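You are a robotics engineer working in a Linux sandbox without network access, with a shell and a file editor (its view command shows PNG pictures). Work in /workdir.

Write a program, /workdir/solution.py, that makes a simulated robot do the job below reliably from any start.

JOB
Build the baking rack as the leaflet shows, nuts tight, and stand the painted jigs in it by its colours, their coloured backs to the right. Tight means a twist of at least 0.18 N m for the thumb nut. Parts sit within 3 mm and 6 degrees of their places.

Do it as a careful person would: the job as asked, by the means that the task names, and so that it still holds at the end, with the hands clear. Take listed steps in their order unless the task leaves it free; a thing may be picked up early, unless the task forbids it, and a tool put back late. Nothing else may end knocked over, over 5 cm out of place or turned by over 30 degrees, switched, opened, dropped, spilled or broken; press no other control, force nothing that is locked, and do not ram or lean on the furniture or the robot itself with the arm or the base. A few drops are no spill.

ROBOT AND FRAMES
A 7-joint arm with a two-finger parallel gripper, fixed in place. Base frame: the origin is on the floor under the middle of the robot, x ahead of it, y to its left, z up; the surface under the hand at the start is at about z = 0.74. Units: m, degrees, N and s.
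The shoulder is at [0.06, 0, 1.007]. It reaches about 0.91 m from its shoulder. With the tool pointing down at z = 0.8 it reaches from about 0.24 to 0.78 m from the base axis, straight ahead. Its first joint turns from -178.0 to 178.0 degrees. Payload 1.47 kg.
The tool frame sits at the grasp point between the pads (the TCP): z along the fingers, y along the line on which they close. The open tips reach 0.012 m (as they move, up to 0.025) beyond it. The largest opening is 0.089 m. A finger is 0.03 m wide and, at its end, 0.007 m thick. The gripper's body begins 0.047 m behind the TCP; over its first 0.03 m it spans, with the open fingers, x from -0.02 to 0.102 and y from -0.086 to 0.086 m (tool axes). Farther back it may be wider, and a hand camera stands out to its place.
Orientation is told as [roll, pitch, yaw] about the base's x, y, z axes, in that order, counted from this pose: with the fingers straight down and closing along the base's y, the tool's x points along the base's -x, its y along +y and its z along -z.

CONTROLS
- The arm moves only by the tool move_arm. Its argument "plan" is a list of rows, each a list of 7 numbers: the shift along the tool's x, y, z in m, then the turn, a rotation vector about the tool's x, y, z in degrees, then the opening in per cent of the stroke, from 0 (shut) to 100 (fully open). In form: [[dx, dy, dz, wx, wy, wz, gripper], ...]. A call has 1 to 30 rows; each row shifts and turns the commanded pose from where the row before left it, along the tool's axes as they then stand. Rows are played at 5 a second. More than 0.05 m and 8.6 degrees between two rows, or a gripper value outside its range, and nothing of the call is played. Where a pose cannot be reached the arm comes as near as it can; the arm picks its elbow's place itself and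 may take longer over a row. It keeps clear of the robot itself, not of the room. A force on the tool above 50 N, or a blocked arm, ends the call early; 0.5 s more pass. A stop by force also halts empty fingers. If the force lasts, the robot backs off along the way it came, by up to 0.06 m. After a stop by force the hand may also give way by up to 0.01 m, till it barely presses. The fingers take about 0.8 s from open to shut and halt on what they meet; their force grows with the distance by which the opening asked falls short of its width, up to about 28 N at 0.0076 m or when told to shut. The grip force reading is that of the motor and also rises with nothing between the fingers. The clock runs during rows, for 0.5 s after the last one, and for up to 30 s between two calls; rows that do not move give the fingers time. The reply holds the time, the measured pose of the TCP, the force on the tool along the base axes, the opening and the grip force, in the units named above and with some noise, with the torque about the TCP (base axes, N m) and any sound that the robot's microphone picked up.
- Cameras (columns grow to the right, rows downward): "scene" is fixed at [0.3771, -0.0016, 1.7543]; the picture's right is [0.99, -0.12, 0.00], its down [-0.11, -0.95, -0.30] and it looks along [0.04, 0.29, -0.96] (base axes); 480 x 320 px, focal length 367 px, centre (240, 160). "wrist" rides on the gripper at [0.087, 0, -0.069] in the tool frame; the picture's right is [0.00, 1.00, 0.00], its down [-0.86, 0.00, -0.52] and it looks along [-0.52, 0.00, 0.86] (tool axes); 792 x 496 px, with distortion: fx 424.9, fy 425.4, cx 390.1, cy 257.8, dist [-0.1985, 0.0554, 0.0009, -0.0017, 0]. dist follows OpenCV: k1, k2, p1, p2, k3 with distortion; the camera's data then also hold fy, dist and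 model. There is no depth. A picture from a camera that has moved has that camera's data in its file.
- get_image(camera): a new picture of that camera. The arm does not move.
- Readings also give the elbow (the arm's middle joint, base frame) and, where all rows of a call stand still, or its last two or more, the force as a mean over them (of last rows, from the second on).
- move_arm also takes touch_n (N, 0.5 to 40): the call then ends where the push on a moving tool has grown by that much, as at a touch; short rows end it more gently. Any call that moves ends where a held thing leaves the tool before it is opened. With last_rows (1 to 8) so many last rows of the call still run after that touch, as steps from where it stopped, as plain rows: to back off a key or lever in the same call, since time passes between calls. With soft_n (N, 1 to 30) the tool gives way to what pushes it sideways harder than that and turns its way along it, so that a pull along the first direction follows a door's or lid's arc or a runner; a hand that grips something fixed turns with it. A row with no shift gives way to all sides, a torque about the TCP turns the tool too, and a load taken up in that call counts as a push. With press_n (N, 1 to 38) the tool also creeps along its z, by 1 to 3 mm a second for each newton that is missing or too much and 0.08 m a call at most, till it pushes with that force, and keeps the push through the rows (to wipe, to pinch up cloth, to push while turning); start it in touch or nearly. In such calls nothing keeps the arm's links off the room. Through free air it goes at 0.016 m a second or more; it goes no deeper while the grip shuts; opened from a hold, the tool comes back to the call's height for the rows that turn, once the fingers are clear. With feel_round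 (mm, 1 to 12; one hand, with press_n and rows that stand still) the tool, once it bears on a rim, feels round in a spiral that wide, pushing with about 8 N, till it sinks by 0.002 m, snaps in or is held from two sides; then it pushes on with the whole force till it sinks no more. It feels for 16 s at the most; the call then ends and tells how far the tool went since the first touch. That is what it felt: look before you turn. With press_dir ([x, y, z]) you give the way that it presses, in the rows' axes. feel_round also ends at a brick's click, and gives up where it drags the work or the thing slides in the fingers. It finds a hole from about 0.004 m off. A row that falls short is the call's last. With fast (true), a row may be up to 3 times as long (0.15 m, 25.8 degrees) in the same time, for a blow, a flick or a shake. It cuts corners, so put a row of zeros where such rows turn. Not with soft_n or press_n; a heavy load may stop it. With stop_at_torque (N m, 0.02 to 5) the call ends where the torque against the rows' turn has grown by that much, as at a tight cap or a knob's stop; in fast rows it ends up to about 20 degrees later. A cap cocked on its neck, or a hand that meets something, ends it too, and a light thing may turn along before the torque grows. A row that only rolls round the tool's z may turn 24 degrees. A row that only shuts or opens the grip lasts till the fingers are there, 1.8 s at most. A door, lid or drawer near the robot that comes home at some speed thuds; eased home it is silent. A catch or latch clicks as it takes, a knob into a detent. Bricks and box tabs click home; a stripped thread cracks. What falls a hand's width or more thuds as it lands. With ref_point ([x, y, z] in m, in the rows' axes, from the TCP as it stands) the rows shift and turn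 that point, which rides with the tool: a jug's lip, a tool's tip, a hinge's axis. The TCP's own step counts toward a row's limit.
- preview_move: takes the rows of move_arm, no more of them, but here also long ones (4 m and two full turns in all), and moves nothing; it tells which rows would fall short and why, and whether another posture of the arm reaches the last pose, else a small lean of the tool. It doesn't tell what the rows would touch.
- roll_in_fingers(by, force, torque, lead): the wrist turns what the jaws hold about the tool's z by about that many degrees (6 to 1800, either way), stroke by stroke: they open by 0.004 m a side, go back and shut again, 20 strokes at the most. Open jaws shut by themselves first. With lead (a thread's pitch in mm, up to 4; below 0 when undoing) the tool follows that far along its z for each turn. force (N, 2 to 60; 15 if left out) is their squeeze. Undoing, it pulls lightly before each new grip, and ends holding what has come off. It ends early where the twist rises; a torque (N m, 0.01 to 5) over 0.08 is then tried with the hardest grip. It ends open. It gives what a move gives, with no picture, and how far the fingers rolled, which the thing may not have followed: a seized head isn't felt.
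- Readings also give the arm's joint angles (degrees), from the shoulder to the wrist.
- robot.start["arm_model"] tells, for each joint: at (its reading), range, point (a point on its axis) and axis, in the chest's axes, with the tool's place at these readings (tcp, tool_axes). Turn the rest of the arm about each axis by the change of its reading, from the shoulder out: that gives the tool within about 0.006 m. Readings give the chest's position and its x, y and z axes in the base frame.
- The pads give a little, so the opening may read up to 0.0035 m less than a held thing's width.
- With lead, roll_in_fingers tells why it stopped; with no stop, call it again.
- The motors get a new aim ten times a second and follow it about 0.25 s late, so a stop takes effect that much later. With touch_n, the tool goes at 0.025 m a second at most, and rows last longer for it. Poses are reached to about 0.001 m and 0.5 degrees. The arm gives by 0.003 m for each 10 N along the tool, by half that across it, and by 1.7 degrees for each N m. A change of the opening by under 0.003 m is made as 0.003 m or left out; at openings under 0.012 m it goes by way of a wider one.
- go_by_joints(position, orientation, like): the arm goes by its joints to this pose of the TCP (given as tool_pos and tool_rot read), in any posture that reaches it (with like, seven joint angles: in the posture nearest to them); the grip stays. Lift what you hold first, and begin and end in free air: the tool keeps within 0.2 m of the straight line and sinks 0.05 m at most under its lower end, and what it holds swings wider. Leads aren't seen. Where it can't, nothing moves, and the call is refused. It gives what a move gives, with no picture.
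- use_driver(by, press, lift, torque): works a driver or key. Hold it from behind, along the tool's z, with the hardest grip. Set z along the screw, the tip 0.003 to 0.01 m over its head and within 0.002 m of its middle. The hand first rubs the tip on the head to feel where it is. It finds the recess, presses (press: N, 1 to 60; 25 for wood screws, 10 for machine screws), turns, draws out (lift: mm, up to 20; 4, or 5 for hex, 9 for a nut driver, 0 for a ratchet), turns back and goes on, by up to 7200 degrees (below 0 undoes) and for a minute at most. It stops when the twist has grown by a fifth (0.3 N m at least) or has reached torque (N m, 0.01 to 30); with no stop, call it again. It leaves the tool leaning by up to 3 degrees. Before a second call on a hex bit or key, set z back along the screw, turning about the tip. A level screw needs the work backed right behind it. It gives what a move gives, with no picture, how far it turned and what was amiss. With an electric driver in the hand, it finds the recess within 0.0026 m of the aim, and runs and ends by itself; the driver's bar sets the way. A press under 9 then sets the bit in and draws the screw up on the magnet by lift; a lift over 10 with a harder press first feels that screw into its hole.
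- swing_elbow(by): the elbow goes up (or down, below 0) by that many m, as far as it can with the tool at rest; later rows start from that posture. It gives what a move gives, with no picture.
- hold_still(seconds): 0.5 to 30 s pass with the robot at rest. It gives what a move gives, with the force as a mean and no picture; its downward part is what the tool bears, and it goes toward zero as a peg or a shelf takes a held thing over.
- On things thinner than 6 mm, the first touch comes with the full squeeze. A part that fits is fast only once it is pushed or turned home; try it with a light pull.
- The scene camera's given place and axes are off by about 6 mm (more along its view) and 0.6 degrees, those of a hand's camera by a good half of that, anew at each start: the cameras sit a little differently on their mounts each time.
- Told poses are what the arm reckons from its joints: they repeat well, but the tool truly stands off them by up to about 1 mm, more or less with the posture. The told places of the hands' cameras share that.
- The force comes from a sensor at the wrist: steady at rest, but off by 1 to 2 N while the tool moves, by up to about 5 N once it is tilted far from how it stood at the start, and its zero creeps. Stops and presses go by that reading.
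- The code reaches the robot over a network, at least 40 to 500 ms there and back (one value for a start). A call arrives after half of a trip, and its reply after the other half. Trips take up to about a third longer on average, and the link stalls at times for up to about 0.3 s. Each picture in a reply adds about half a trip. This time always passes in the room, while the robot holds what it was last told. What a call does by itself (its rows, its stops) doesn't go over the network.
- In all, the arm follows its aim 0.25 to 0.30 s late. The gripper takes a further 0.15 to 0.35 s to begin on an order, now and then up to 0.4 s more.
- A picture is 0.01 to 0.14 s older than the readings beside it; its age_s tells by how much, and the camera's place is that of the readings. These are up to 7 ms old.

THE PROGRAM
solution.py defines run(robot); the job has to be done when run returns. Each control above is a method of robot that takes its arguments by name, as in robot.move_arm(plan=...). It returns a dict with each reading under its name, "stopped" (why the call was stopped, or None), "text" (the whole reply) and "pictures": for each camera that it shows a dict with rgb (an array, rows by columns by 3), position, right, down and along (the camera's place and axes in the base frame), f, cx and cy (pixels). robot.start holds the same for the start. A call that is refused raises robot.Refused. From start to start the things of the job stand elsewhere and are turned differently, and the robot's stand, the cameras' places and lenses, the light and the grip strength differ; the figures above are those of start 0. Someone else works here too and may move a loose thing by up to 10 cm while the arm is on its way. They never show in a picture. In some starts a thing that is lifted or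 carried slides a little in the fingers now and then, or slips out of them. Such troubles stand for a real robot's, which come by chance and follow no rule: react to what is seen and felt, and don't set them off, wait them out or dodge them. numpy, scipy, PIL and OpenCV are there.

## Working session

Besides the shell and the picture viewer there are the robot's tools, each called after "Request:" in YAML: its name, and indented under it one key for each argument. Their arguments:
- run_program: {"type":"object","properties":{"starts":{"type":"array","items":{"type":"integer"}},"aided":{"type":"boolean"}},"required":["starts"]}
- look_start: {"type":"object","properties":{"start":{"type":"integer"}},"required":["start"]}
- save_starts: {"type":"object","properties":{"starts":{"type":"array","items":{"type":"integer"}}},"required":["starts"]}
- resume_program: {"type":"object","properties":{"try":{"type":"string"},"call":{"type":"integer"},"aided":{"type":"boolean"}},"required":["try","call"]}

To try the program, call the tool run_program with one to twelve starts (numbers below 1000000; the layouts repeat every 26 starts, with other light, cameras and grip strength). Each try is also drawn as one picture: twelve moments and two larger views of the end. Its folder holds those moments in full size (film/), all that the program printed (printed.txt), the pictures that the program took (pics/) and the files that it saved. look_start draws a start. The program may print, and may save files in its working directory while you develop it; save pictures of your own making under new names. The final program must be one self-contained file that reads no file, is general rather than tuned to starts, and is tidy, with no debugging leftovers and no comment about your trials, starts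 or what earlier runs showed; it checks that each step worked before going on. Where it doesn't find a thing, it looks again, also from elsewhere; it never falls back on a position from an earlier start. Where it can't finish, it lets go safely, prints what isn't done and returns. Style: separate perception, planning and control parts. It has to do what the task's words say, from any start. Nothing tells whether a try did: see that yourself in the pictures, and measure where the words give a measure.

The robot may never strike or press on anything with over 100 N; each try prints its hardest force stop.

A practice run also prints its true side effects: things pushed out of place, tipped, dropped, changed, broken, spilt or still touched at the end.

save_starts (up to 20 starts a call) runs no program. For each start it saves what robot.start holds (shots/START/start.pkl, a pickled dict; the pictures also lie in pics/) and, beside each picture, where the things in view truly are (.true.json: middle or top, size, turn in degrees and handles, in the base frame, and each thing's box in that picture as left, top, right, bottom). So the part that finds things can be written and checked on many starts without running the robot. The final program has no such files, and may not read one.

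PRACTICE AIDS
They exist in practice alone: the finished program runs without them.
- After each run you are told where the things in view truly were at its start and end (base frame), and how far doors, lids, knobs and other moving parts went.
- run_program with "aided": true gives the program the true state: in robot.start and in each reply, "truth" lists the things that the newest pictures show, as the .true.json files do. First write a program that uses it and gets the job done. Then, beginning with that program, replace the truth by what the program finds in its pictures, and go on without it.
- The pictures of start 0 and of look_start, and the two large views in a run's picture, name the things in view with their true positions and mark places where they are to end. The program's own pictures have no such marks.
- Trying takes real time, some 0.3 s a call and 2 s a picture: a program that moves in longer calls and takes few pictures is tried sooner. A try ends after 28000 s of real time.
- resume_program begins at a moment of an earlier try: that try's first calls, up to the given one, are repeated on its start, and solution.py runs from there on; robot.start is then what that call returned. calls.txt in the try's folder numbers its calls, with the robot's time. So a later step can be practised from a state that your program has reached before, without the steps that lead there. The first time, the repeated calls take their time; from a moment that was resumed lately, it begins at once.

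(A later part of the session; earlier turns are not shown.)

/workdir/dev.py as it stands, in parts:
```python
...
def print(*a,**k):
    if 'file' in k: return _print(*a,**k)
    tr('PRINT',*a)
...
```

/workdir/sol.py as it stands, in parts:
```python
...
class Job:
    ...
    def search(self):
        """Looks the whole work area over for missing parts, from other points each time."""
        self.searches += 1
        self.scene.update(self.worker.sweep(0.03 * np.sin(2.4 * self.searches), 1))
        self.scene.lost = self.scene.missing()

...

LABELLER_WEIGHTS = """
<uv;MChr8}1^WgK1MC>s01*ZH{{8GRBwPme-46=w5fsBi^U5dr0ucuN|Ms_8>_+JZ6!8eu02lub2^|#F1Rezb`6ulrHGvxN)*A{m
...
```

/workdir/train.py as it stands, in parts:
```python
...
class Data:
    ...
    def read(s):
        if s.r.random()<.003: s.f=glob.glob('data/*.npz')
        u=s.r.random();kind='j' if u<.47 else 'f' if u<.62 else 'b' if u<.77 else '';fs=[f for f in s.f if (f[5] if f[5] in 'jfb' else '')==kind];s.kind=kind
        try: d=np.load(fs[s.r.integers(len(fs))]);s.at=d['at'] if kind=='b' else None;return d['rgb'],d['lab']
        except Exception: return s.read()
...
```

```bash
cd /workdir; cat src/57_moves.py; cat bt.py; cat bu2.py; tail -2 train6.log
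```

```text
# ======================================================================================
# Planning: the job and its next move
# ======================================================================================

@dataclass(eq=False)
class Place:
    """Where a part belongs, in the frame of the stand."""
    name: str
    shape: Shape
    pose: np.ndarray
    depth: float
    colour: str = ""
    part: Thing = None        # the part that has been built in here

    def takes(self, thing):
        return thing.shape is self.shape and thing.colour == self.colour and not thing.built_in


ROWS = {"rear": (36, LONG_SPACER, ("blue", "bronze", "pink", "bronze", "blue")),
        "front": (-36, SHORT_SPACER, ("bronze", "green", "pink", "green", "bronze"))}
STUD_STUB = 20                # how far a stud stands out of its spacer, in millimetres
SLOT_DEPTH = 0.0245
THREAD_START = 0.006          # a nut stands this much above its place before it is turned


def leaflet_steps():
    """The places of the parts, step by step as the leaflet shows them."""
    def at(x, y, z):
        return pose(p=np.array([x, y, z]) * MM)

    spacers, bars, nuts, jig_rows = [], [], [], []
    for row, (y, spacer, colours) in ROWS.items():
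        seat = PLATE_HEIGHT + spacer.length
        top = seat + EAR_THICKNESS
        for side, x in (("left", -STUD_X), ("right", STUD_X)):
            spacers.append(Place(f"{row} {side} spacer", spacer, at(x, y, seat - spacer.length / 2),
                                 (spacer.length + STUD_STUB) * MM))
            nuts.append(Place(f"{row} {side} nut", NUT, at(x, y, top + NUT_HEIGHT / 2),
                              (STUD_STUB - EAR_THICKNESS) * MM))
        bars.append(Place(f"{row} bar", BAR, at(0, y, top - BAR_HEIGHT), STUD_STUB * MM))
        jig_rows.append([Place(f"{row} jig {k + 1} ({colour})", JIG, at(x, y, top) @ JIG_IN_SLOT,
                               SLOT_DEPTH, colour) for k, (x, colour) in enumerate(zip(BAR_SLOTS, colours))])
    return [spacers, bars, nuts, *jig_rows]


def turned_about(place, step=15):
    return [place @ pose(rot(Z, angle)) for angle in range(0, 360, step)]


def into_slot(mouth, cost, base, final=False):
    return Goal(mouth @ JIG_ENTERING, cost, base, SLOT_DEPTH, final, inverse(JIG_ENTERING) @ JIG_IN_SLOT)


def final_goals(place, stand):
    """The poses in which a part can be left at its place. A spacer slides the last way by itself."""
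    if place.shape is JIG:
        return [into_slot(place.pose @ inverse(JIG_IN_SLOT), 0, stand, final=True)]
    if place.shape in (BAR, NUT):
        return [Goal(offset, 0, stand, place.depth, final=True)
                for offset in turned_about(place.pose, 180 if place.shape is BAR else 15)]
    seats = turned_about(place.pose) + turned_about(place.pose @ pose(rot(X, 180)))
    return [Goal(shifted(seat, fall * Z), 70 * fall, stand, place.depth - fall, True, pose(p=-fall * seat[2, :3]))
            for fall in (0, 0.01, 0.02) for seat in seats]


def slot_goals(scene, steps, part):
    """The free slots in which a jig can wait to be gripped anew: in the holder or, the wrong way
    round, in the finished rack."""
    mouths = [(mouth, 1.5, base) for base, mouth in scene.slots() if base.shape is HOLDER]
    places = list(itertools.chain(*steps))
    if all(place.part for place in places if place.shape is not JIG):
        mouths += [(place.pose @ inverse(JIG_IN_SLOT) @ pose(rot(Z, 180)), 2.5, scene.stand)
                   for place in places if place.shape is JIG]
    others = np.vstack([thing.skin for thing in scene.others(part) if thing.shape in SMALL_PARTS] + [Z[None]])
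    goals = []
    for mouth, cost, base in mouths:
        x, y, z = apply(inverse(base.pose @ mouth), others).T / MM
        if not ((np.abs(x + 5) < 20) & (np.abs(y) < 12) & (z > -20) & (z < 80)).any():
            goals.append(into_slot(mouth, cost, base))
    return goals


def resting_poses(part):
    """How a part can be set down on the table: its turn, and the cost of going on from there."""
    tilt = angle_between(part.pose[:3, 2], Z)
    if part.shape in BARS:
        return [(np.eye(3), 1.5)]
    if part.shape is JIG:
        as_it_lies = [(part.pose[:3, :3], 7.0)] if abs(tilt - 90) < 30 else []
        aslant = [(rot(axis, angle), 10) for axis in (X, Y) for angle in (60, -60)]    # on its hook, to tip over
        return as_it_lies + [(turn, 7.2) for turn in resting_turns(JIG)] + aslant
    if part.shape is NUT:
        costs = {round(tilt): 7 + max(0, tilt - 90) / 22, 0: 1.5, 46: 3.5, 90: 5.5, 105: 6.5}
    else:
        costs = {round(tilt): 7, 0: 1.5, 180: 1.5, 90: 4.5}
    return [(rot(X, side * angle), cost) for angle, cost in costs.items() for side in (1, -1)[:2 if angle % 180 else 1]]


def gap_to_stand(place, points):
    """How far the points lie outside the outline of the stand at this place."""
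    return (np.abs(apply(inverse(place), points)[:, :2]) - STAND.boxes[0][1][:2]).max(axis=1)


def table_goals(scene, planner):
    """Free places on the table, within easy reach, where a part can wait to be gripped anew."""
    shape, shoulder = planner.part.shape, planner.reach.kinematics.shoulder
    steps = np.arange(-0.4, 0.4, 0.01)
    spots = np.dstack([*np.meshgrid(steps, steps), np.zeros((len(steps),) * 2)]).reshape(-1, 3)
    spots = spots + (*scene.stand.pose[:2, 3], scene.table)
    taken = ((planner.terrain.coarse[planner.terrain.cells(spots)] > scene.table + MM) | ~scene.on_table(spots)
             | ~scene.in_work_area(spots) | (gap_to_stand(scene.stand.pose, spots) < 0.03)
             | (np.linalg.norm(spots - scene.stand.centre, axis=1) > 0.31))
    room = cv2.distanceTransform(np.uint8(~taken).reshape(len(steps), -1), cv2.DIST_L2, 5).ravel() * 0.01
    brinks = np.maximum(0, 0.08 - scene.table_map.at(spots))
    scores = (np.minimum(room, 0.09) - 0.7 * brinks
              - 0.2 * np.abs(np.linalg.norm((spots - shoulder)[:, :2], axis=1) - 0.46))
    scores[(room < 0.025) | (np.linalg.norm(spots - planner.part.centre, axis=1) < 0.03)] = -1
    goals = []
    for rank in range(120 if shape in BARS else 3):
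        spot, brink = spots[scores.argmax()], brinks[scores.argmax()]
        if scores.max() <= -1:
            break
        scores[np.linalg.norm(spots - spot, axis=1) < (0.018 if shape in BARS else 0.07)] = -1
        for turn, cost in resting_poses(planner.part):
            skin = shape.skin @ turn.T
            middle = turn @ (JIG_HEAD / 2 if shape is JIG else np.zeros(3))
            rest = pose(turn, (*-middle[:2], -skin[:, 2].min()))
            for yaw in range(0, 360, 15 if cost < 2 else 30):
                goal = flat_pose(*spot, yaw) @ rest
                awkward = abs(goal[:3, 2] @ unit((spot - shoulder) * (1, 1, 0)))
                if (planner.terrain.gaps(goal[None], shape.skin[::7], planner.terrain.coarse)[0] > -MM
                        and scene.on_table(apply(goal, 0.5 * shape.skin[::70])).all()):
                    shut_in = shape is JIG and gap_to_stand(scene.stand.pose, apply(goal, JIG.wire)).min() < 0.033
                    goals.append(Goal(goal, cost + 0.2 * min(rank, 5) + awkward + 30 * brink + 2 * shut_in))
    return goals


def dearer(goals, extra):
    return [replace(goal, cost=goal.cost + extra) for goal in goals]


def misfit(part, place, stand):
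    """How far a part is from sitting at a place, as a share of what is allowed."""
    seat = stand.pose @ place.pose
    relative = inverse(seat) @ part.pose
    if part.shape is JIG:
        return max(distance(part.centre, apply(seat, JIG_HEAD)) / (3.5 * MM), angle_between(relative[:3, 2], Z) / 7,
                   angle_between(relative[:3, 0], X) / 30)
    if part.shape is BAR:
        ends = apply(relative, np.outer((-1, 1), STUD_X * MM * X))
        return max(np.linalg.norm(np.abs(ends) - STUD_X * MM * X, axis=1).max() / (2.2 * MM),
                   angle_between(relative[:3, 2], Z) / 8)
    axis = relative[:3, 2] * (1 if part.shape is NUT else np.sign(relative[2, 2]))
    return max(np.linalg.norm(relative[:3, 3]) / (2.6 * MM), angle_between(axis, Z) / 12)


def seated(part, place, stand):
    """The pose of a part that sits exactly at the place, the way round that it now is."""
    turns = [np.eye(3)] if part.shape is JIG else [np.eye(3), rot(Z, 180)]
    return min((stand.pose @ place.pose @ pose(turn) for turn in turns), key=lambda seat: turn_between(seat, part.pose))


class Strategy:
    """Chooses the next move that brings a part nearer to its place."""

    GOOD_ENOUGH, TOO_DEAR = 2.5, 30
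    DRAG_COST = 6.5
    LONGEST_PULL = 0.042      # of the stand, from where it first stood

    def __init__(self, kinematics, scene, steps):
        self.kinematics, self.scene, self.steps = kinematics, scene, steps
        self.stand_at_first = scene.stand.pose

    def planner(self, part):
        return Planner(self.kinematics, part, self.scene.others(part), self.scene.table)

    def loose(self):
        return [thing for thing in self.scene.things if thing.shape in PART_COUNTS and not thing.built_in]

    def next_move(self, places):
        """The next move toward filling the open places of one step; None if there is none."""
        if places[0].shape is BAR:                # the near bar goes first: it is the stand's handle
            places = [min(places, key=lambda place: distance(self.spot(place), self.kinematics.shoulder))]
        return (self.clear_the_stand() or self.pull_the_stand() or self.finish_nut(places) or self.advance(places)
                or self.stand_bar_up() or self.clear_the_way(places))

    def stand_bar_up(self):
        """A roll of a bar that has fallen on its side, or else a move to where there is room for that."""
        for bar in self.scene.all(FALLEN_BAR):
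            planner = self.planner(bar)
            roll = planner.roll(bar.pose)
            if roll and roll.cost < 6:
                return roll
            goals = [replace(goal, cost=other.cost) for goal in table_goals(self.scene, planner)
                     if (other := planner.roll(goal.pose))]
            return planner.transfer(goals, True, roll.cost - 1 if roll else self.TOO_DEAR) or roll
        return None

    def spot(self, place):
        return apply(self.scene.stand.pose, place.pose[:3, 3])

    def parts_for(self, places):
        return [part for part in self.loose() if any(place.takes(part) for place in places)]

    def on_stud(self, nut, place):
        x, y, z = apply(inverse(self.scene.stand.pose @ place.pose), nut.centre)
        return nut.shape is place.shape is NUT and is_upright(nut) and np.hypot(x, y) < 3 * MM and z < THREAD_START + 2 * MM

    def finish_nut(self, places):
        """A nut that is on its stud is run down or, if it will not take the thread, taken off again."""
        for nut, place in itertools.product(self.loose(), places):
            if self.on_stud(nut, place):
                nut.pose = pose(p=(*self.spot(place)[:2], nut.pose[2, 3]))
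                planner = self.planner(nut)
                if nut.idle_runs > 1 and distance(nut.centre, self.spot(place)) > THREAD_START - 2 * MM:
                    return planner.transfer(table_goals(self.scene, planner), True)
                if pick := planner.square_pick(1.5) or planner.square_pick(6):
                    return Tightening(nut, *pick, final_goals(place, self.scene.stand)[0])
        return None

    def advance(self, places):
        """The best move of a part for one of the places: into it, or else to where it is easier to take."""
        stand, best = self.scene.stand, None
        parts = [part for part in self.parts_for(places)
                 if not any(self.on_stud(part, place) for place in itertools.chain(*self.steps))]
        parts.sort(key=lambda part: (len(part.failed_picks) + part.doubts // 2 + (part.quality < GOOD_FIT - 0.1),
                                     -part.handled * is_upright(part), not is_upright(part),
                                     distance(part.centre, stand.centre)))
        for part in parts:
            planner = self.planner(part)
            goals = [goal for place in places if place.takes(part) for goal in final_goals(place, stand)]
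            best = planner.transfer(goals, part.shape in (NUT, BAR), best.cost if best else self.TOO_DEAR) or best
            if (not best or best.cost > self.GOOD_ENOUGH) and not planner.easy_to_take():
                best = self.aside(planner, best.cost if best else self.TOO_DEAR) or best
            if best and best.cost <= self.GOOD_ENOUGH + 3 * (part.shape is JIG):
                break
        return best

    def aside(self, planner, limit):
        """The best move that leaves the part in a slot or on the table, easier to take than now."""
        part, best = planner.part, None
        again = 2.0 * part.handled                # moves that led nowhere make further ones dearer

        def bound():
            return best.cost if best else limit

        def rising(place):
            return place[2, 2] if part.shape is NUT else abs(place[2, 2])

        if part.shape is JIG:
            goals = slot_goals(self.scene, self.steps, part)
            best = planner.transfer(dearer(goals, again * is_upright(part)), limit=limit)
        if part.shape is not JIG or not is_upright(part):
            goals = [replace(goal, cost=goal.cost + again * (rising(goal.pose) < rising(part.pose) + 0.2))
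                     for goal in table_goals(self.scene, planner)]
            best = planner.transfer(goals, limit=bound()) or best
            if part.shape in SMALL_PARTS and bound() > self.DRAG_COST + again + 1:
                drag = planner.drag(self.scene.on_table)
                if drag and drag.cost + self.DRAG_COST + again < bound():
                    best = replace(drag, cost=drag.cost + self.DRAG_COST + again)
        return best

    def first_aside(self, parts):
        return next(filter(None, (self.aside(self.planner(part), self.TOO_DEAR) for part in parts)), None)

    def clear_the_stand(self):
        """A move of a loose part that lies on the stand, or so near that the rack would shut it in."""
        stand, places = self.scene.stand, list(itertools.chain(*self.steps))
        room = 0.03 if not any(place.part for place in places) else 0
        return self.first_aside(
            part for part in self.loose() if part.shape is not BAR and part.handled < 4
            and not (part.shape is JIG and is_upright(part)) and not any(self.on_stud(part, place) for place in places)
            and gap_to_stand(stand.pose, part.skin).min() < room * (part.shape is JIG)
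            and all(misfit(part, place, stand) > 2 for place in places if place.takes(part)))

    def clear_the_way(self, places):
        """A move of a loose thing that lies next to one of the places, or next to a part for them."""
        parts = self.parts_for(places)
        spots = [part.centre for part in parts] + [self.spot(place) for place in places]
        gaps = {thing: min(distance(thing.centre, spot) for spot in spots) + 0.015 * thing.handled
                for thing in self.loose() if thing not in parts}
        return self.first_aside(thing for thing in sorted(gaps, key=gaps.get) if gaps[thing] < 0.1)

    def overreach(self, place):
        studs = apply(place, [(x * MM, row[0] * MM, 0) for x in (-STUD_X, STUD_X) for row in ROWS.values()])
        return np.linalg.norm((studs - self.kinematics.shoulder)[:, :2], axis=1).max() - EASY_REACH

    def pull_the_stand(self):
        """If its studs are hard to reach, a slide of the stand toward the robot, held by a bar."""
        stand, scene = self.scene.stand, self.scene
        bars = [bar for bar in scene.all(BAR) if bar.built_in]
        if not bars or stand.handled >= 3 or self.overreach(stand.pose) < 6 * MM:
            return None
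        obstacles = [(thing.skin[thing.skin[:, 2] < scene.table + 0.01], 30 if thing.shape in SMALL_PARTS else 300)
                     for thing in scene.others(stand) if not thing.built_in]
        obstacles = [(near, weight) for points, weight in obstacles
                     if len(near := thinned(points[gap_to_stand(stand.pose, points) < 0.08], 3 * MM))]

        def cost(end):
            pushed = sum(weight * max(0, 3 * MM - gap_to_stand(end, points).min()) for points, weight in obstacles)
            return (pushed + 300 * max(0, self.overreach(end)) + 10 * distance(end[:3, 3], stand.centre)
                    + 0.04 * turn_between(end, stand.pose))

        steps = np.arange(-0.042, 0.043, 0.006)
        ends = [self.stand_at_first @ flat_pose(x, y, 0, turn) for x in steps for y in steps
                for turn in range(-15, 16, 3) if np.hypot(x, y) <= self.LONGEST_PULL]
        end = min((end for end in ends if self.overreach(end) < self.overreach(stand.pose) - 4 * MM),
                  key=cost, default=None)
        planner = self.planner(min(bars, key=lambda bar: distance(bar.centre, self.kinematics.shoulder)))
        pick = end is not None and (planner.square_pick(1.5) or planner.square_pick(6))
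        return Slide(planner.part, *pick, end @ inverse(stand.pose) @ pick[1].tool, 0) if pick else None
import sys,time
from replay import *
R=Run(sys.argv[1])
for g in sys.argv[2:]:
    a,b=map(int,g.split('-'));V=[cview(R,n) for n in range(a,b+1)]
    sc=Scene(R.cam,np.array([.06,0,1.007]));sc.things=R.things(a,'before');sc.stand=sc.all(STAND)[0];sc.table=R.log[a]['table'];t0=time.time()
    for t in sc.things: t.views=V[:1]
    for t in sc.all(*BARS):
        if not t.built_in: sc.follow_large(t,V)
    while len(V)>1 and len(sc.all(*BARS))<2 and (bar:=sc.find_bar(V)): sc.things.append(bar)
    print(g,'%.1fs'%(time.time()-t0),[(t.name,mmv(mid(t)),round(heading(t.pose[:3,0])),round(angle_between(t.pose[:3,2],Z),1),round(float(t.quality),2)) for t in sc.all(*BARS)])
    print('    ',[(u['centre'],u['yaw'],u['tilt']) for u in R.log[b]['truth'] if 'slotted' in u['name']])
    if R.log[a]['hold'] is not None:
        sh=[t for t in sc.things if t.held][0].shape;h,q=find_hold(V[0],sh,R.log[a]['hold']);print('   hold',mmv(inverse(h)[:3,3]-inverse(R.log[a]['hold'])[:3,3]),q)
"""find the belly-up jig from groups of views, then plan"""
from scn import *
T=[]
for r,c,ts in(('26_217',(.526,.319,.771),None),('26_224',(.465,.409,.771),None)):
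    R=Run(r);G=[g for g in groups(R) if len(g)>1 and sum(R.view(n,False).project(np.array([c]))[1][0] and distance(R.view(n,False).eye,c)<.4 for n in g)>1 and g[-1]>22-5*(r=='26_217')]
    for g in G[:int(sys.argv[1])]+[g for g in G if len(g)>8][1:3]:
        _,sc,st=load(r,g[-1]);sc.things=[t for t in sc.things if not(t.shape is JIG and t.quality<.5 and distance(t.centre,c)<.035)]
        V=[cview(R,n) for n in g if R.view(n,False).project(np.array([c]))[1][0]];old=list(sc.things);u=min(R.log[g[-1]]['truth']+[x for n in g for x in R.log[n]['truth']],key=lambda u:distance(u['centre'],c),default={'centre':c})
        F=discover(V,sc.things,[JIG],sc.table,lambda p:np.linalg.norm(p-c,axis=-1)<.04,sc.identify)
        print(r,g[0],len(V),[(t.name,mmv(t.pose[:3,3]-u['centre']),round(angle_between(t.pose[:3,2],Z)),t.pose[2,:2].round(2),round(float(t.quality),2)) for t in F],flush=True)
        if F and len(g)>8:
            sc.things+=F;sc.settle(F[0]);P=st.planner(F[0]);print('   grasps',len(P.grasps),OP.desc(st.aside(P,30)),OP.desc(P.transfer([g for s in st.steps[3:] for p in s if p.takes(F[0]) and not p.part for g in final_goals(p,sc.stand)],False,30)));T.append(top(sc,F[0].centre,.1,.0005))
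sheet(T,3)
8365 0.47 0.5511 3.11
14086 0.63 0.5414 2.26
```

```bash
cd /workdir; cat src/55_grasps.py
```

```text
# ======================================================================================
# Planning: grasps, transfers and drags
# ======================================================================================

# Where the part's point may lie on the pads: across them and back from their tips, in millimetres.
PAD_POINTS = np.array([(0, 12), (0, 8), (0, 6.2), (0, 5), (0, 4)] + [
    (side * across, back) for across, back in ((6, 8), (9, 5.5), (10.5, 4.3), (11.6, 3.3), (8, 3.5))
    for side in (1, -1)])

# How much more than a part's width the fingers open, the room around them in millimetres, the cost.
FINGER_ROOM = ((4.5 * MM, 0, 2.2), (9 * MM, 0, 0.7), (9 * MM, 3, 0.0))


@dataclass
class Grasp:
    hold: np.ndarray          # the tool's pose in the frame of the part
    width: float              # of the part between the pads
    cost: float = 0.0
    square: bool = False      # along the part's axis, which passes through the TCP
    family: tuple = ()        # grasps of one family differ only by a symmetry of the part
    carried: np.ndarray = None    # the hold once the part has settled between the shut fingers

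    def __post_init__(self):
        if self.carried is None:
            self.carried = self.hold


def is_upright(thing):
    return thing.pose[2, 2] > 0.9


def settled(thing, hold):
    """The hold after the fingers have shut. A lying jig spins so that its back goes down; a round
    part is reckoned to be turned so that the fingers close along its x."""
    if thing.shape is JIG:
        return on_facet(hold, 1 if thing.pose[2, 1] > 0 else -1) if by_the_edges(hold) else hold
    return hold if thing.shape in BARS else pose(rot(Z, -heading(hold[:3, 1]))) @ hold


def pinches(thing):
    """The ways to pinch a part: its point between the pads, the line on which they close, the
    direction of the fingers at no lean, its width there, and a name."""
    shape, up = thing.shape, thing.pose[2, :3]
    if shape in BARS:
        height, width = (19, BAR_WIDTH) if shape is BAR else (12, BAR_HEIGHT)
        return [(np.array([x, 0, height]) * MM, side * Y, -Z, width * MM, (x, side))
                for x in (0, 15, -15, 30, -30, 45, -45) for side in (1, -1)]
    if shape is JIG:
        ways = []
        for name, point, across, ahead, width in (
                ("flanks", JIG_HEAD, Y, -JIG_IN_SLOT[2, :3], JIG_THICKNESS * MM),
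                ("edges", JIG_EDGES[:3, 3], JIG_EDGES[:3, 0], -JIG_EDGES[:3, 2], 21.5 * MM)):
            if abs(across @ up) < 0.6 and not is_upright(thing):
                across = unit(across - (across @ up) * up)
            along = axes_from(across, ahead)[:, 0]
            ways += [(point, side * across, along, width, (name, side)) for side in (1, -1)]
        return ways
    first = heading(up) + 90 if abs(up[2]) < 0.9999 else 0
    if shape is NUT:
        points, width = [(2.7 if up[2] > -0.9 else 1.0, -1)], NUT_WIDTH
    else:
        heights = (8.5, 6, 0) if shape is SHORT_SPACER else (17, 8, 0)
        points, width = [(end * height, -end) for height in heights for end in (1, -1)], SPACER_WIDTH
    return [(height * MM * Z, direction(first + turn), way * Z, width * MM, (height, way))
            for height, way in points for turn in range(0, 360, 15)]


def tilt_cost(drop):
    """The cost of a hand whose fingers point down by this share of their length."""
    tilt = np.degrees(np.arccos(np.clip(drop, -1, 1)))
    return np.where(tilt < 93, 0.6 * (tilt / 45) ** 2, np.inf)


def all_grasps(thing, terrain):
    """The grasps of a part at which the fingertips have room."""
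    grasps = []
    across, back = PAD_POINTS.T
    pad_costs = 0.25 * np.maximum(0, 8 - np.minimum(back, 15 - abs(across))) + 0.03 * abs(across) - 0.02 * back
    leans = (0,) if thing.shape in BARS else range(-165, 181, 15) if thing.shape is NUT else range(-105, 106, 15)
    for point, closing, ahead, width, name in pinches(thing):
        slope = np.degrees(abs(np.arcsin(np.clip(thing.pose[2, :3] @ closing, -1, 1))))
        if slope > 40:
            continue
        spots = np.column_stack([across * MM, 0 * across, fingertip(width) - back * MM])
        cost = slope / 15 + (abs(point[0]) / 0.02 if thing.shape in BARS else 0)
        cost += 3 * (name[0] == "edges" and is_upright(thing))    # it may spin either way in the fingers
        for lean in leans:
            along = rot(closing, lean) @ ahead
            drop = -thing.pose[2, :3] @ along
            if drop < 0.1:
                continue
            holds = np.tile(pose(np.column_stack([np.cross(closing, along), closing, along])), (len(spots), 1, 1))
            holds[:, :3, 3] = point - spots @ holds[0, :3, :3].T
            gaps = terrain.gaps(thing.pose @ holds, hand_between(width, width).corners, terrain.fine)
            costs = pad_costs + cost + tilt_cost(drop)
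            spin = settled(thing, holds[0]) @ inverse(holds[0])
            grasps += [Grasp(holds[k], width, costs[k], lean == 0 and across[k] == 0, (name, lean, k),
                             spin @ holds[k]) for k in np.flatnonzero(gaps > 0)]
    return grasps


def way_out(tool):
    """The direction nearest to straight up in which the open fingers slide off a part."""
    return unit(Z - tool[:3, 1] * tool[2, 1])


@dataclass
class Goal:
    """A pose for a part. It begins to go onto its studs or into its slot `depth` above that pose."""
    offset: np.ndarray        # the pose, in the frame of the base if there is one
    cost: float = 0.0
    base: Thing = None        # what it goes onto or into, other than the table
    depth: float = 0.0
    final: bool = False
    settling: np.ndarray = field(default_factory=pose)    # how the part moves on once it is let go

    @property
    def pose(self):
        return self.base.pose @ self.offset if self.base else self.offset


@dataclass
class Transfer:
    part: Thing
    grasp: Grasp
    pick: Station
    goal: Goal
    place: Station
    cost: float
    choices: list             # the goals from which the goal was chosen


@dataclass
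class Slide:
    """The hand slides a thing over the table: in a grasp, or else under the shut fingers."""
    part: Thing
    grasp: Grasp
    pick: Station
    end: np.ndarray           # the tool's pose at the end
    cost: float


@dataclass
class Roll:
    """The hand takes a fallen bar by an ear and rolls it over its lower edge, past the tipping point.
    Then it opens and draws back, so that the bar tips on until it stands."""
    part: Thing
    grasp: Grasp
    pick: Station
    rolling: list             # the tool's poses with the fingers shut
    cost: float

    ANGLE, PLAY, LIFT, RETREAT = 64, 0.009, 0.003, 0.03


@dataclass
class Tightening:
    """The hand grips a nut that is already on its stud, and runs it down."""
    part: Thing
    grasp: Grasp
    pick: Station
    goal: Goal
    cost: float = 0.0


class SlideMap:
    """The ways along which a part can be dragged. It turns only where something swings its tail round."""

    CELL, HALF, TURNS = 0.005, 38, np.arange(-105, 106, 15)
    SHORTEST_LEG = 0.016

    def __init__(self, part, terrain, on_table, workable):
        self.centre, ground = part.centre, terrain.height_at(part.centre)
        steps = np.arange(-self.HALF, self.HALF + 1) * self.CELL
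        self.shifts = np.dstack([*np.meshgrid(steps, steps), np.zeros((len(steps),) * 2)])
        skin = part.skin[np.argsort(part.skin[:, 2])]
        skin = skin[np.unique(np.round(skin[:, :2] / (3 * MM)), axis=0, return_index=True)[1]]
        spots = self.centre + self.shifts
        self.hits = hits = np.array([
            (terrain.height_at(spots[:, :, None] + (skin - self.centre) @ rot(Z, turn).T)
             > np.maximum(skin[:, 2], ground) + MM).sum(axis=2) for turn in self.TURNS])
        nodes = np.arange(hits.size).reshape(hits.shape)
        self.start = nodes[len(self.TURNS) // 2, self.HALF, self.HALF]
        step_up = terrain.height_at(spots) - ground
        passable = ((hits <= hits.flat[self.start] + 1) & (step_up < 3 * MM) & (step_up > -0.015)
                    & (on_table(spots) | (np.linalg.norm(self.shifts, axis=2) < 0.02) & ~on_table(self.centre)))
        free = passable.any(axis=0)
        free[free] = workable(self.shifts[free])
        free[self.HALF, self.HALF] = True
        passable &= free
        froms, links = nodes[1:-1, 1:-1, 1:-1].ravel(), []
        for down, right, swing in itertools.product((-1, 0, 1), repeat=3):
            ahead = froms + down * len(steps) + right
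            tos = ahead + swing * len(steps) ** 2
            usable = passable.flat[tos] & ((swing == 0) | (hits.flat[ahead] > hits.flat[tos] + 1)
                                           & (hits.flat[ahead] > hits.flat[froms]) & (part.shape is JIG))
            efforts = np.hypot(down, right) * self.CELL * (15 + 3 * hits.flat[tos]) + 0.7 * abs(swing) + 1e-6
            links.append((efforts[usable], froms[usable], tos[usable]))
        efforts, froms, tos = map(np.concatenate, zip(*links))
        self.efforts, self.before = dijkstra(csr_matrix((efforts, (froms, tos)), (hits.size,) * 2),
                                             indices=self.start, return_predecessors=True)

    def ends(self, count):
        """Some of the nodes at which the part lies free, the nearest first."""
        _, rows, columns = np.indices(self.hits.shape)
        efforts = np.where((self.hits == 0) & (rows % 2 == 0) & (columns % 2 == 0),
                           self.efforts.reshape(self.hits.shape), np.inf).ravel()
        nodes = np.argsort(efforts)[:count]
        return nodes[np.isfinite(efforts[nodes])]

    def shift(self, node):
        return self.shifts[np.unravel_index(node, self.hits.shape)[1:]]

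    def motion(self, node):
        turn = self.TURNS[node // self.hits[0].size]
        return pose(rot(Z, turn), self.centre + self.shift(node)) @ pose(p=-self.centre)

    def first_leg(self, node):
        """The longest straight shift that keeps close to the way to this node. A short one is drawn
        out, since the part only begins to follow the fingers after some way."""
        way = [node]
        while way[-1] != self.start:
            way.append(self.before[way[-1]])
        way = self.shift(np.array(way))
        leg = next(end for k, end in enumerate(way)
                   if np.linalg.norm(np.cross(way[k:], unit(end)), axis=1).max() < 6 * MM)
        return unit(leg) * max(np.linalg.norm(leg), self.SHORTEST_LEG)


class Planner:
    """Plans how to move one part among the other things."""

    def __init__(self, kinematics, part, others, table):
        self.part = part
        self.reach = Reach(kinematics, others, table)
        self.terrain = self.reach.terrain

    def grasps(self):
        grasps = all_grasps(self.part, self.terrain)
        for grasp in grasps:
            grasp.cost += self.tried(self.part.pose @ grasp.hold)
        return grasps

    def tried(self, tool):
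        """The cost of coming at the part once more in a way that has failed."""
        return sum(1.5 * (np.abs(tool - failed)[:3, :3].max() < 0.2) for failed in self.part.failed_picks)

    def room(self, tools, width):
        """For each pose of the tool: the cost of its want of room, and how far the fingers open."""
        costs, openings = np.full(len(tools), np.inf), np.zeros(len(tools))
        left = np.arange(len(tools))
        for play, margin, cost in FINGER_ROOM:
            left = left[self.terrain.clears(tools[left], hand_between(width, width + play, margin))]
            costs[left], openings[left] = cost, width + play
        return costs, openings

    def loaded_hand(self, grasp):
        return hand_between(grasp.width, grasp.width).holding(apply(inverse(grasp.carried), self.part.shape.skin))

    def station(self, tool, grasp, limit=np.inf):
        """The station at which the fingers take or leave the part, if it costs less than `limit`."""
        (cost,), (opening,) = self.room(tool[None], grasp.width)
        if cost >= limit or not self.reach.kinematics.postures_near(tool):
            return None
        station = self.reach.station(tool, self.loaded_hand(grasp))
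        if station:
            station.cost, station.opening = station.cost + cost, opening
        return station if station and station.cost < limit else None

    def square_pick(self, limit):
        """A grasp along the part's axis that costs less than `limit`, and its station; else None."""
        for grasp in sorted(self.grasps, key=lambda grasp: grasp.cost):
            if grasp.square and (station := self.station(self.part.pose @ grasp.hold, grasp, limit - grasp.cost)):
                return grasp, station
        return None

    def easy_to_take(self):
        """Whether the part stands upright with room for a plain grasp from above."""
        rising = self.part.pose[2, 2]
        return (rising if self.part.shape in (NUT, JIG) else abs(rising)) > 0.98 and self.square_pick(1.5)

    def placing(self, grasp, goals, limit=np.inf):
        """The best of the goals for the part in this grasp, and its station; None if none will do."""
        tools = np.array([goal.pose for goal in goals]).reshape(-1, 4, 4) @ grasp.carried
        costs = [goal.cost for goal in goals] + tilt_cost(-tools[:, 2, 2]) + 3 * np.abs(tools[:, 2, 1])
        usable = np.flatnonzero(costs < limit)
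        usable = usable[self.terrain.gaps(tools[usable], hand_between(grasp.width, grasp.width).corners,
                                          self.terrain.fine) > 0]
        best, count = None, 0
        for k in usable[np.argsort(costs[usable], kind="stable")]:
            if costs[k] >= limit - 0.1 or count >= 12:
                break
            station = self.station(tools[k], grasp, limit - costs[k])
            if station:
                station.cost += costs[k]
                best, limit = (goals[k], station), station.cost
            count += best is not None
        return best

    def transfer(self, goals, square=False, limit=12.0):
        """The cheapest transfer to one of the goals; None if none costs less than `limit`."""
        grasps = [grasp for grasp in self.grasps if grasp.square or not square]
        if not grasps or not goals:
            return None
        kinds = np.unique(np.round([[*goal.pose[2, :3], goal.cost] for goal in goals], 2), axis=0)
        drops = -np.array([grasp.carried[:3, 2] for grasp in grasps]) @ kinds[:, :3].T
        rest = (tilt_cost(drops) + kinds[:, 3]).min(axis=1)
        best, placings, count = None, {}, 0
        for k in np.argsort(rest + [grasp.cost for grasp in grasps], kind="stable"):
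            grasp = grasps[k]
            if grasp.cost + rest[k] >= limit - 0.15 or count >= 40:
                break
            if grasp.family in placings:
                rest[k] = placings[grasp.family][1].cost if placings[grasp.family] else np.inf
            if grasp.cost + rest[k] >= limit:
                continue
            pick = self.station(self.part.pose @ grasp.hold, grasp, limit - grasp.cost - rest[k])
            if not pick:
                continue
            if grasp.family not in placings:
                placings[grasp.family] = self.placing(grasp, goals, limit - grasp.cost)
            count += best is not None
            if placings[grasp.family]:
                goal, place = placings[grasp.family]
                if grasp.cost + pick.cost + place.cost < limit:
                    limit = grasp.cost + pick.cost + place.cost
                    best = Transfer(self.part, grasp, pick, goal, place, limit, goals)
        return best

    def roll(self, place):
        """The best roll of a fallen bar that lies at this place; None if there is no room for one."""
        landing = place @ pose(p=-(BAR_HEIGHT + BAR_WIDTH) / 2 * MM * Y)
        if place[2, 2] < 0.995 or self.terrain.gaps(landing[None], BAR.skin[::7], self.terrain.coarse)[0] < -2 * MM:
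            return None
        edge, width = pose(p=-BAR_HEIGHT / 2 * MM * Y), EAR_THICKNESS * MM
        rolled = np.array([place @ edge @ pose(rot(X, share * Roll.ANGLE), share ** 3 * Roll.LIFT * Z) @ inverse(edge)
                           for share in np.linspace(0, 1, 8)])
        hand, rolls = hand_between(width, width + Roll.PLAY), []
        for end, side in itertools.product((1, -1), repeat=2):
            hold = pose(axes_from(-Z, side * X), np.array([end * 115, 9, 34]) * MM)
            rolling = rolled @ hold
            away = rolling[-1] @ pose(p=-Roll.RETREAT * Z)
            if self.terrain.clears(np.array([*rolling, away]), hand, -2 * MM).all():
                pick = self.reach.station(rolling[0], hand)
                if pick and all(self.reach.follows(pick, tool, hand) for tool in (rolling[-1], away)):
                    pick.opening = width + Roll.PLAY
                    effort = min([option[0] for option in self.reach.kinematics.postures_near(away)] + [9])
                    rolls.append(Roll(self.part, Grasp(hold, width), pick, list(rolling),
                                      pick.cost + self.tried(rolling[0]) + effort))
        return min(rolls, key=lambda roll: roll.cost, default=None)

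    def bearing_points(self, on_table):
        """The points on top of the part on which the fingers can bear, each with a cost."""
        part, skin = self.part, self.part.skin

        def top(point, radius):
            near = skin[np.linalg.norm((skin - point)[:, :2], axis=1) < radius]
            return near[near[:, 2] > near[:, 2].max() - 0.4 * MM].mean(axis=0)

        tail = []
        if part.shape is JIG:
            neck, loop = apply(part.pose, np.array([JIG_NECK, JIG_LOOP]))
            base, ground = self.terrain.height_at(part.centre), self.terrain.height_at(loop)
            if abs(ground - base) < 0.01:                         # the hook gives way until it meets the ground
                tail.append((top(neck, 4 * MM), 1.5))
                if abs(part.pose[2, 1]) > 0.9 and loop[2] < ground + 0.017:
                    tail.append((np.append(loop[:2], ground + 1.5 * MM), 3.0))
        return [(top(part.centre, 8 * MM), 0)] + [(point, cost) for point, cost in tail if on_table(point)]

    def presses(self, on_table):
        """The poses in which the shut fingers bear on the top of the part, their costs, the points
        of touch and, where the fingers bear with an edge, its direction."""
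        bearings = [(np.eye(3), (x, y), 0.08 * abs(x) + 0.15 * abs(y), 0 * X)
                    for x in (0, 6, -6, 10, -10) for y in (0, 3, -3)]
        for lean in (15, -15, 30, -30, 45, -45, 58, -58):
            side, cost = np.sign(lean), abs(lean) / 60 + (abs(lean) > 45)
            bearings += [(rot(Y, lean), (-15 * side, 0), 0.5 + cost, Y), (rot(X, lean), (0, 7.6 * side), 0.7 + cost, X)]
        presses = []
        for (top, extra), (lean, spot, cost, edge), yaw in itertools.product(
                self.bearing_points(on_table), bearings, range(0, 360, 15)):
            axes = rot(Z, yaw) @ TOOL_DOWN @ lean
            tool = pose(axes, top - axes @ (spot[0] * MM, spot[1] * MM, fingertip(0)))
            presses.append((tool, cost + extra + self.tried(tool), top, axes @ edge))
        return map(np.array, zip(*presses))

    def backed(self, tools, direction):
        """The presses, set back so that the part, which lags in a drag, stays under the fingers."""
        back = 5 + 3.5 * direction @ self.part.pose[:3, 2] if self.part.shape is JIG else 3
        return pose(p=-back * MM * direction) @ tools

    def can_press(self, tools):
        usable = self.reach.overstretch(tools) < 0.02
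        usable[usable] = self.terrain.clears(tools[usable], hand_between(0, 0))
        return usable

    def workable(self, tools, shifts):
        """For each shift of the part, whether one of the presses has room there."""
        left = np.arange(len(shifts))
        for tool in tools:
            moved = np.tile(tool, (len(left), 1, 1))
            moved[:, :3, 3] += shifts[left]
            left = left[~self.can_press(moved)]
        return ~np.isin(np.arange(len(shifts)), left)

    def awkwardness(self, motions):
        """How hard the part is to pinch after each of the motions."""
        bare = all_grasps(self.part, Terrain([], self.terrain.height_at(self.part.centre), np.zeros(3)))
        if not bare:
            bare = [Grasp(inverse(self.part.pose) @ pose(TOOL_DOWN, self.part.centre + 0.03 * Z), 0.03)]
        samples = {grasp.family[:2]: grasp for grasp in sorted(bare, key=lambda grasp: -grasp.cost)}
        costs = []
        for grasp in sorted(samples.values(), key=lambda grasp: grasp.cost)[:14]:
            tools = motions @ self.part.pose @ grasp.hold
            costs.append(np.minimum(self.room(tools, grasp.width)[0], 6) + 100 * self.reach.overstretch(tools))
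        return np.min(costs, axis=0) + 2 * np.minimum(costs, 2).mean(axis=0)

    def backtracking(self, shifts):
        """The cost of dragging the part back toward spots where it has been."""
        costs = np.zeros(len(shifts))
        for spot in self.part.trail:
            costs += 1.2 * (np.linalg.norm(self.part.centre + shifts - spot, axis=1) < 0.02)
        for spot in self.part.trail[-1:]:
            if distance(spot, self.part.centre) > 8 * MM:
                costs += 1.5 * np.maximum(0, unit(shifts) @ unit(spot - self.part.centre))
        return costs

    def drag(self, on_table):
        """The next straight drag on the best way to where the part is easier to pinch, or None."""
        presses, press_costs, touches, edges = self.presses(on_table)
        usable = self.can_press(presses)
        if not usable.any():
            return None
        samples = np.vstack([presses[usable][::usable.sum() // 12 + 1], presses[press_costs < 2.5][::7]])
        slides = SlideMap(self.part, self.terrain, on_table, functools.partial(self.workable, samples))
        ends = slides.ends(1500)
        here, *there = self.awkwardness(np.array([np.eye(4), *map(slides.motion, ends)]))
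        costs = np.where(np.array(there) < here - 0.5, there + slides.efforts[ends], np.inf)
        costs += self.backtracking(slides.shift(ends))
        best, legs = None, []
        for k in np.argsort(costs)[:400]:
            limit = best.cost if best else np.inf
            leg = slides.first_leg(ends[k]) if costs[k] < limit else 0 * Z
            if leg.any() and all(distance(leg, other) > 0.012 for other in legs):
                legs.append(leg)
                totals = costs[k] + self.backtracking(leg[None]) + press_costs + 1.2 * np.abs(edges @ unit(leg))
                best = self.drag_along(leg, np.vstack([self.backed(presses, unit(leg)), presses]), np.tile(touches, (2, 1)),
                                       np.concatenate([totals, totals + 2]), limit, on_table) or best
        return best

    def drag_along(self, leg, tools, touches, costs, limit, on_table):
        """The best drag along the leg, or part of it, with one of the presses."""
        hand, best = hand_between(0, 0), None
        usable = costs < limit
        usable[usable] = self.can_press(tools[usable])
        if not usable.any():
            return None
        tools, touches, costs = tools[usable], touches[usable], costs[usable]
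        left, shares = np.arange(len(tools)), np.zeros(len(tools))
        on_the_tail = np.linalg.norm(touches - self.part.centre, axis=1) > 0.02
        for share in np.linspace(0, 1, int(np.linalg.norm(leg) / 0.005) + 2)[1:]:
            left = left[~on_the_tail[left] | on_table(touches[left] + share * leg)]
            left = left[self.terrain.clears(pose(p=share * leg) @ tools[left], hand)]
            shares[left] = share
        lengths = shares * np.linalg.norm(leg)
        costs += 4 * (1 - shares) + 4 * ((shares < 1) & (lengths < 0.02)) + ~self.terrain.clears(tools, hand_between(0, 0, 3))
        costs[lengths < 7 * MM] = np.inf
        for press in np.argsort(costs)[:40]:
            if costs[press] >= limit:
                break
            station, end = self.reach.station(tools[press], hand), shifted(tools[press], shares[press] * leg)
            if station and costs[press] + station.cost < limit and self.reach.follows(station, end, hand):
                limit = costs[press] + station.cost
                best = Slide(self.part, None, station, end, limit)
        return best
```

```bash
cd /workdir; python build.py; cat > unused.py <<'E'
import ast,re,collections
s=open('sol.py').read();code=s[:s.index('LABELLER_WEIGHTS = """')]
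t=ast.parse(code);defs=[]
for n in ast.walk(t):
    if isinstance(n,(ast.FunctionDef,ast.ClassDef)): defs.append(n.name)
    if isinstance(n,(ast.Module,ast.ClassDef)):
        for b in n.body:
            if isinstance(b,ast.Assign):
                for x in b.targets: defs+= [y.id for y in ast.walk(x) if isinstance(y,ast.Name)]
            if isinstance(b,ast.AnnAssign): defs.append(b.target.id)
    if isinstance(n,(ast.Import,ast.ImportFrom)): defs+=[a.asname or a.name for a in n.names]
use=collections.Counter()
for n in ast.walk(t):
    if isinstance(n,ast.Name) and isinstance(n.ctx,ast.Load): use[n.id]+=1
    if isinstance(n,ast.Attribute) and isinstance(n.ctx,ast.Load): use[n.attr]+=1
print([d for d in defs if not use[d] and not d.startswith('__')])
print([ (i+1,len(l)) for i,l in enumerate(code.split('\n')) if len(l)>120])
print([l for l in code.split('\n') if re.search(r'start \d|trial|run \d|TODO|debug|truth|layout',l)])
for f in ast.walk(t):
    if isinstance(f,ast.FunctionDef):
        st={n.id for n in ast.walk(f) if isinstance(n,ast.Name) and isinstance(n.ctx,ast.Store)}|{a.arg for a in f.args.args}
        ld={n.id for n in ast.walk(f) if isinstance(n,ast.Name) and isinstance(n.ctx,ast.Load)}
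        if st-ld-{'_','self'}: print(f.name,st-ld-{'_','self'})
E
python unused.py; grep -n "FALLEN_BAR" src/20_shapes.py; sleep 420; tail -2 train6.log
```

```text
['run']
[(2102, 124), (2121, 126), (2339, 124), (2581, 124)]
[]
outline {'up'}
approach {'scene'}
305:NUT, JIG, FALLEN_BAR = Nut(), make_jig(), make_fallen_bar()
306:BARS = (BAR, FALLEN_BAR)
14086 0.63 0.5414 2.26
20695 0.78 0.5295 2.01
```

```bash
cd /workdir; grep -n "def outline" -A28 src/*.py | cut -d- -f3- | head -50; grep -n "def make_fallen_bar" -A22 src/20_shapes.py; grep -n "def make_bar" -A26 src/20_shapes.py; sed -n 1,75p src/30_labeller.py
```

```text
src/20_shapes.py:150:    def outline(self, eye, up=Z):
        """The edge samples at which a region ends, seen from `eye`; `up` is the vertical.

        Gives their points, their tangents, the directions into the region and its labels."""
        facing = np.einsum("nki,ni->nk", self.normals, unit(eye - self.points))
        side = np.argmax(np.where(self.labels != 0, facing, -1), axis=1)
        index = np.arange(len(side))
        labels, near, far = self.labels[index, side], facing[index, side], facing[index, 1 - side]
        silhouette = (near > 0) & (far <= 0)
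        border = (near > 0.15) & (far > 0) & (self.labels[:, 0] != self.labels[:, 1])
        keep = (silhouette | border) & (labels != 0)
        labels = np.where(silhouette & ((labels & self.body) != 0), self.body, labels)
        along = np.diff(self.wire, axis=0)
        return (np.vstack([self.points[keep], self.wire[1:] - along / 2]),
                np.vstack([self.tangents[keep], unit(along)]),
                np.vstack([self.inward[index, side][keep], np.tile([0.6, 0.8, 0], (len(along), 1))]),
                np.concatenate([labels[keep], np.full(len(along), WIRE)]))


def make_stand():
    """x runs to the right and y to the rear, where the long studs are."""
    shape = Shape("stand").block(124.8, 62.3, 0, 7.7, GREY_METAL)
    for x, (y, top) in itertools.product((-STUD_X, STUD_X), ((36, 78), (-36, 52.2))):
        shape.lathe([(2.9, 8), (2.9, top - 1), (1.9, top), (0, top)], [STUD] * 3, (x, y), 10)
    return shape.finish(3)


def make_bar():
    shape = Shape("bar").block(118, 9.1, BAR_HEIGHT - EAR_THICKNESS, BAR_HEIGHT, BRIGHT_METAL)

src/20_shapes.py:244:    def outline(self, eye, up=Z):
        points, tangents, inward, labels = super().outline(eye)
        rays = points - eye
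        at_disc = points + rays * (-1.5 * MM - points[:, 2:]) / rays[:, 2:]
        rim = (points[:, 2] > -2.2 * MM) & (np.hypot(*points[:, :2].T) > 9 * MM)
        keep = np.where(labels == self.body, rim | (np.hypot(*at_disc[:, :2].T) > 12.4 * MM), abs(up[2]) > 0.85)
        return points[keep], tangents[keep], inward[keep], labels[keep]


def make_jig():
    """z runs from the hook to the nose, x from the white belly to the coloured back."""
    sections = [                                 # z, back, belly, half thickness, paint line
        (-8.2, -4.2, -4.2, 0, -4.2), (-8.2, -2.1, -6.3, 2.1, -4.2), (-6.7, -1.3, -7.1, 2.9, -4.2),
        (-0.5, -1.4, -7, 2.8, -4.2), (0.5, -0.9, -7.5, 3, -4.2), (5, 1.8, -10.3, 4.3, -4.6),
        (10, 3.55, -12.6, 5.4, -5.3), (16, 5, -14.7, 5.9, -5.8), (22, 6.2, -15.4, 6.1, -5.9),
        (27, 7.05, -14.2, 6, -5.1), (31, 7, -11.5, 5.4, -3.5), (35, 6.6, -6.8, 4.2, -0.8),
        (38.3, 5.2, -1.3, 2.2, 2.4), (40, 3.25, 3.25, 0, 3.25)]
    rings = []
    for z, back, belly, thickness, line in sections:
        middle, half = (back + belly) / 2, (back - belly) / 2
187:def make_fallen_bar():
188-    """A bar that lies on its side, with its top toward y."""
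189-    half = np.array([(92.5, -14), (92.5, 4), (118, 4), (118, 14)])
190-    rim = np.vstack([half, half[::-1] * (-1, 1)])
191-    rings = [np.insert(ring, 2, z, axis=1) for ring, z in ((rim, 0), (rim, 18.2), (0 * rim + (0, 9), 18.2))]
192-    return Shape("fallen bar").solid((0, 0, 9), (92.5, 14, 9)).loft(rings, [0, BRIGHT_METAL | PLATE]).finish(3)
193-
194-
195-def make_holder():
196-    shape = Shape("holder").block(43.1, 110.1, 0, 30.2, BRIGHT_METAL)
197-    for centre in HOLDER_SLOTS:
198-        shape.patch(rectangle(12, 2.9, 30.2, centre), BRIGHT_METAL, hole=True)
199-    return shape.finish(3)
200-
201-
202-def make_peg_board():
203-    shape = Shape("peg board", WOOD).block(53, 114.5, 0, 12, WOOD, WOOD)
204-    for centre in itertools.product((-25, 25), (-84, -28, 28, 84)):
205-        shape.lathe([(2.5, 12), (2.5, 19), (0, 19)], [0, 0], centre, 6)
206-    return shape.finish(3)
207-
208-
209-def make_other_board():
177:def make_bar():
178-    shape = Shape("bar").block(118, 9.1, BAR_HEIGHT - EAR_THICKNESS, BAR_HEIGHT, BRIGHT_METAL)
179-    shape.block(92.5, 9.1, 0, BAR_HEIGHT - EAR_THICKNESS, 0)
180-    for x in (-STUD_X, STUD_X):
181-        shape.patch(circle(3.45, BAR_HEIGHT, (x, 0), 12), BRIGHT_METAL, hole=True)
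182-    for x in BAR_SLOTS:
183-        shape.patch(rectangle(12, 2.9, BAR_HEIGHT, (x, 0)), BRIGHT_METAL, hole=True)
184-    return shape.finish(3)
185-
186-
187-def make_fallen_bar():
188-    """A bar that lies on its side, with its top toward y."""
189-    half = np.array([(92.5, -14), (92.5, 4), (118, 4), (118, 14)])
190-    rim = np.vstack([half, half[::-1] * (-1, 1)])
191-    rings = [np.insert(ring, 2, z, axis=1) for ring, z in ((rim, 0), (rim, 18.2), (0 * rim + (0, 9), 18.2))]
192-    return Shape("fallen bar").solid((0, 0, 9), (92.5, 14, 9)).loft(rings, [0, BRIGHT_METAL | PLATE]).finish(3)
193-
194-
195-def make_holder():
196-    shape = Shape("holder").block(43.1, 110.1, 0, 30.2, BRIGHT_METAL)
197-    for centre in HOLDER_SLOTS:
198-        shape.patch(rectangle(12, 2.9, 30.2, centre), BRIGHT_METAL, hole=True)
199-    return shape.finish(3)
200-
201-
202-def make_peg_board():
203-    shape = Shape("peg board", WOOD).block(53, 114.5, 0, 12, WOOD, WOOD)
# ======================================================================================
# Perception: what each pixel shows
# ======================================================================================

class PixelLabeller:
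    """A small U-Net. Its weights are packed in LABELLER_WEIGHTS at the end of this file."""

    WIDTHS = (8, 16, 32, 48, 64)
    HEAD, LABELS = 16, 22

    def __init__(self):
        widths = self.WIDTHS
        sizes = [("first", 27, widths[0])]
        for k in (1, 2, 3, 4):
            sizes += [(f"down{k}", 4 * widths[k - 1], widths[k]),
                      (f"encode{k}", 9 * widths[k], widths[k])]
        for k in (3, 2, 1):
            sizes += [(f"up{k}", widths[k + 1], widths[k]), (f"decode{k}", 9 * widths[k], widths[k])]
        sizes += [("spread", widths[1], 4 * self.HEAD), ("detail", widths[0], self.HEAD),
                  ("last", self.HEAD, self.LABELS)]
        data, at, self.layers = base64.b85decode("".join(LABELLER_WEIGHTS.split())), 0, {}
        for name, inputs, outputs in sizes:
            steps = np.frombuffer(data, np.int8, inputs * outputs, at).reshape(inputs, outputs)
            scale, bias = np.frombuffer(data, "<f2", 2 * outputs, at + steps.size).reshape(2, -1)
            self.layers[name] = steps * scale.astype(np.float32), bias.astype(np.float32)
            at += steps.size + 4 * outputs

    def mix(self, x, name):
        weights, bias = self.layers[name]
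        return (x.reshape(-1, x.shape[2]) @ weights + bias).reshape(*x.shape[:2], -1)

    def convolve(self, x, name):
        weights, bias = self.layers[name]
        height, width, depth = x.shape
        x = np.pad(x, ((1, 1), (1, 1), (0, 0)))
        rows = np.concatenate([x[:, k:k + width] for k in range(3)], axis=2).reshape(-1, 3 * depth)
        parts = (rows[k * width:(k + height) * width] @ part
                 for k, part in enumerate(weights.reshape(3, 3 * depth, -1)))
        return sum(parts, bias).reshape(height, width, -1)

    def block(self, x, name):
        x = np.maximum(x, 0)
        return np.maximum(x + self.convolve(x, name), 0)

    def __call__(self, rgb):
        """The two likeliest labels of each pixel (as bit numbers), and the share of the first."""
        height, width = rgb.shape[:2]
        padded = np.pad(rgb, ((0, -height % 16), (0, -width % 16), (0, 0)), "edge")
        red, green, blue = np.log(padded.astype(np.float32) + 16).transpose(2, 0, 1)
        x = np.dstack([(red + green + blue) / 2 - 6.9, 2 * (red - blue) - 0.5,
                       3 * (2 * green - red - blue)])
        levels = [np.maximum(self.convolve(x, "first"), 0)]
        for k in (1, 2, 3, 4):
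            x = levels[-1]
            x = np.concatenate([x[i::2, j::2] for i in (0, 1) for j in (0, 1)], axis=2)
            levels.append(self.block(self.mix(x, f"down{k}"), f"encode{k}"))
        x = levels[4]
        for k in (3, 2, 1):
            x = self.block(self.mix(x, f"up{k}").repeat(2, 0).repeat(2, 1) + levels[k], f"decode{k}")

        result = np.zeros((3, *padded.shape[:2]), np.uint8)
        for top in range(0, len(x), 8):
            rows = slice(2 * top, 2 * top + 16)
            band = self.mix(x[top:top + 8], "spread").reshape(8, -1, 2, 2 * self.HEAD)
            band = band.transpose(0, 2, 1, 3).reshape(16, -1, self.HEAD)
            scores = self.mix(np.maximum(band + self.mix(levels[0][rows], "detail"), 0), "last")
            first = scores.argmax(axis=2)[..., None]
            best = np.take_along_axis(scores, first, 2)
            np.put_along_axis(scores, first, -np.inf, 2)
            second = scores.argmax(axis=2)[..., None]
            share = 255 / (1 + np.exp(np.take_along_axis(scores, second, 2) - best))
            result[:, rows] = first[..., 0], second[..., 0], share[..., 0]
        return result[:, :height, :width]
```

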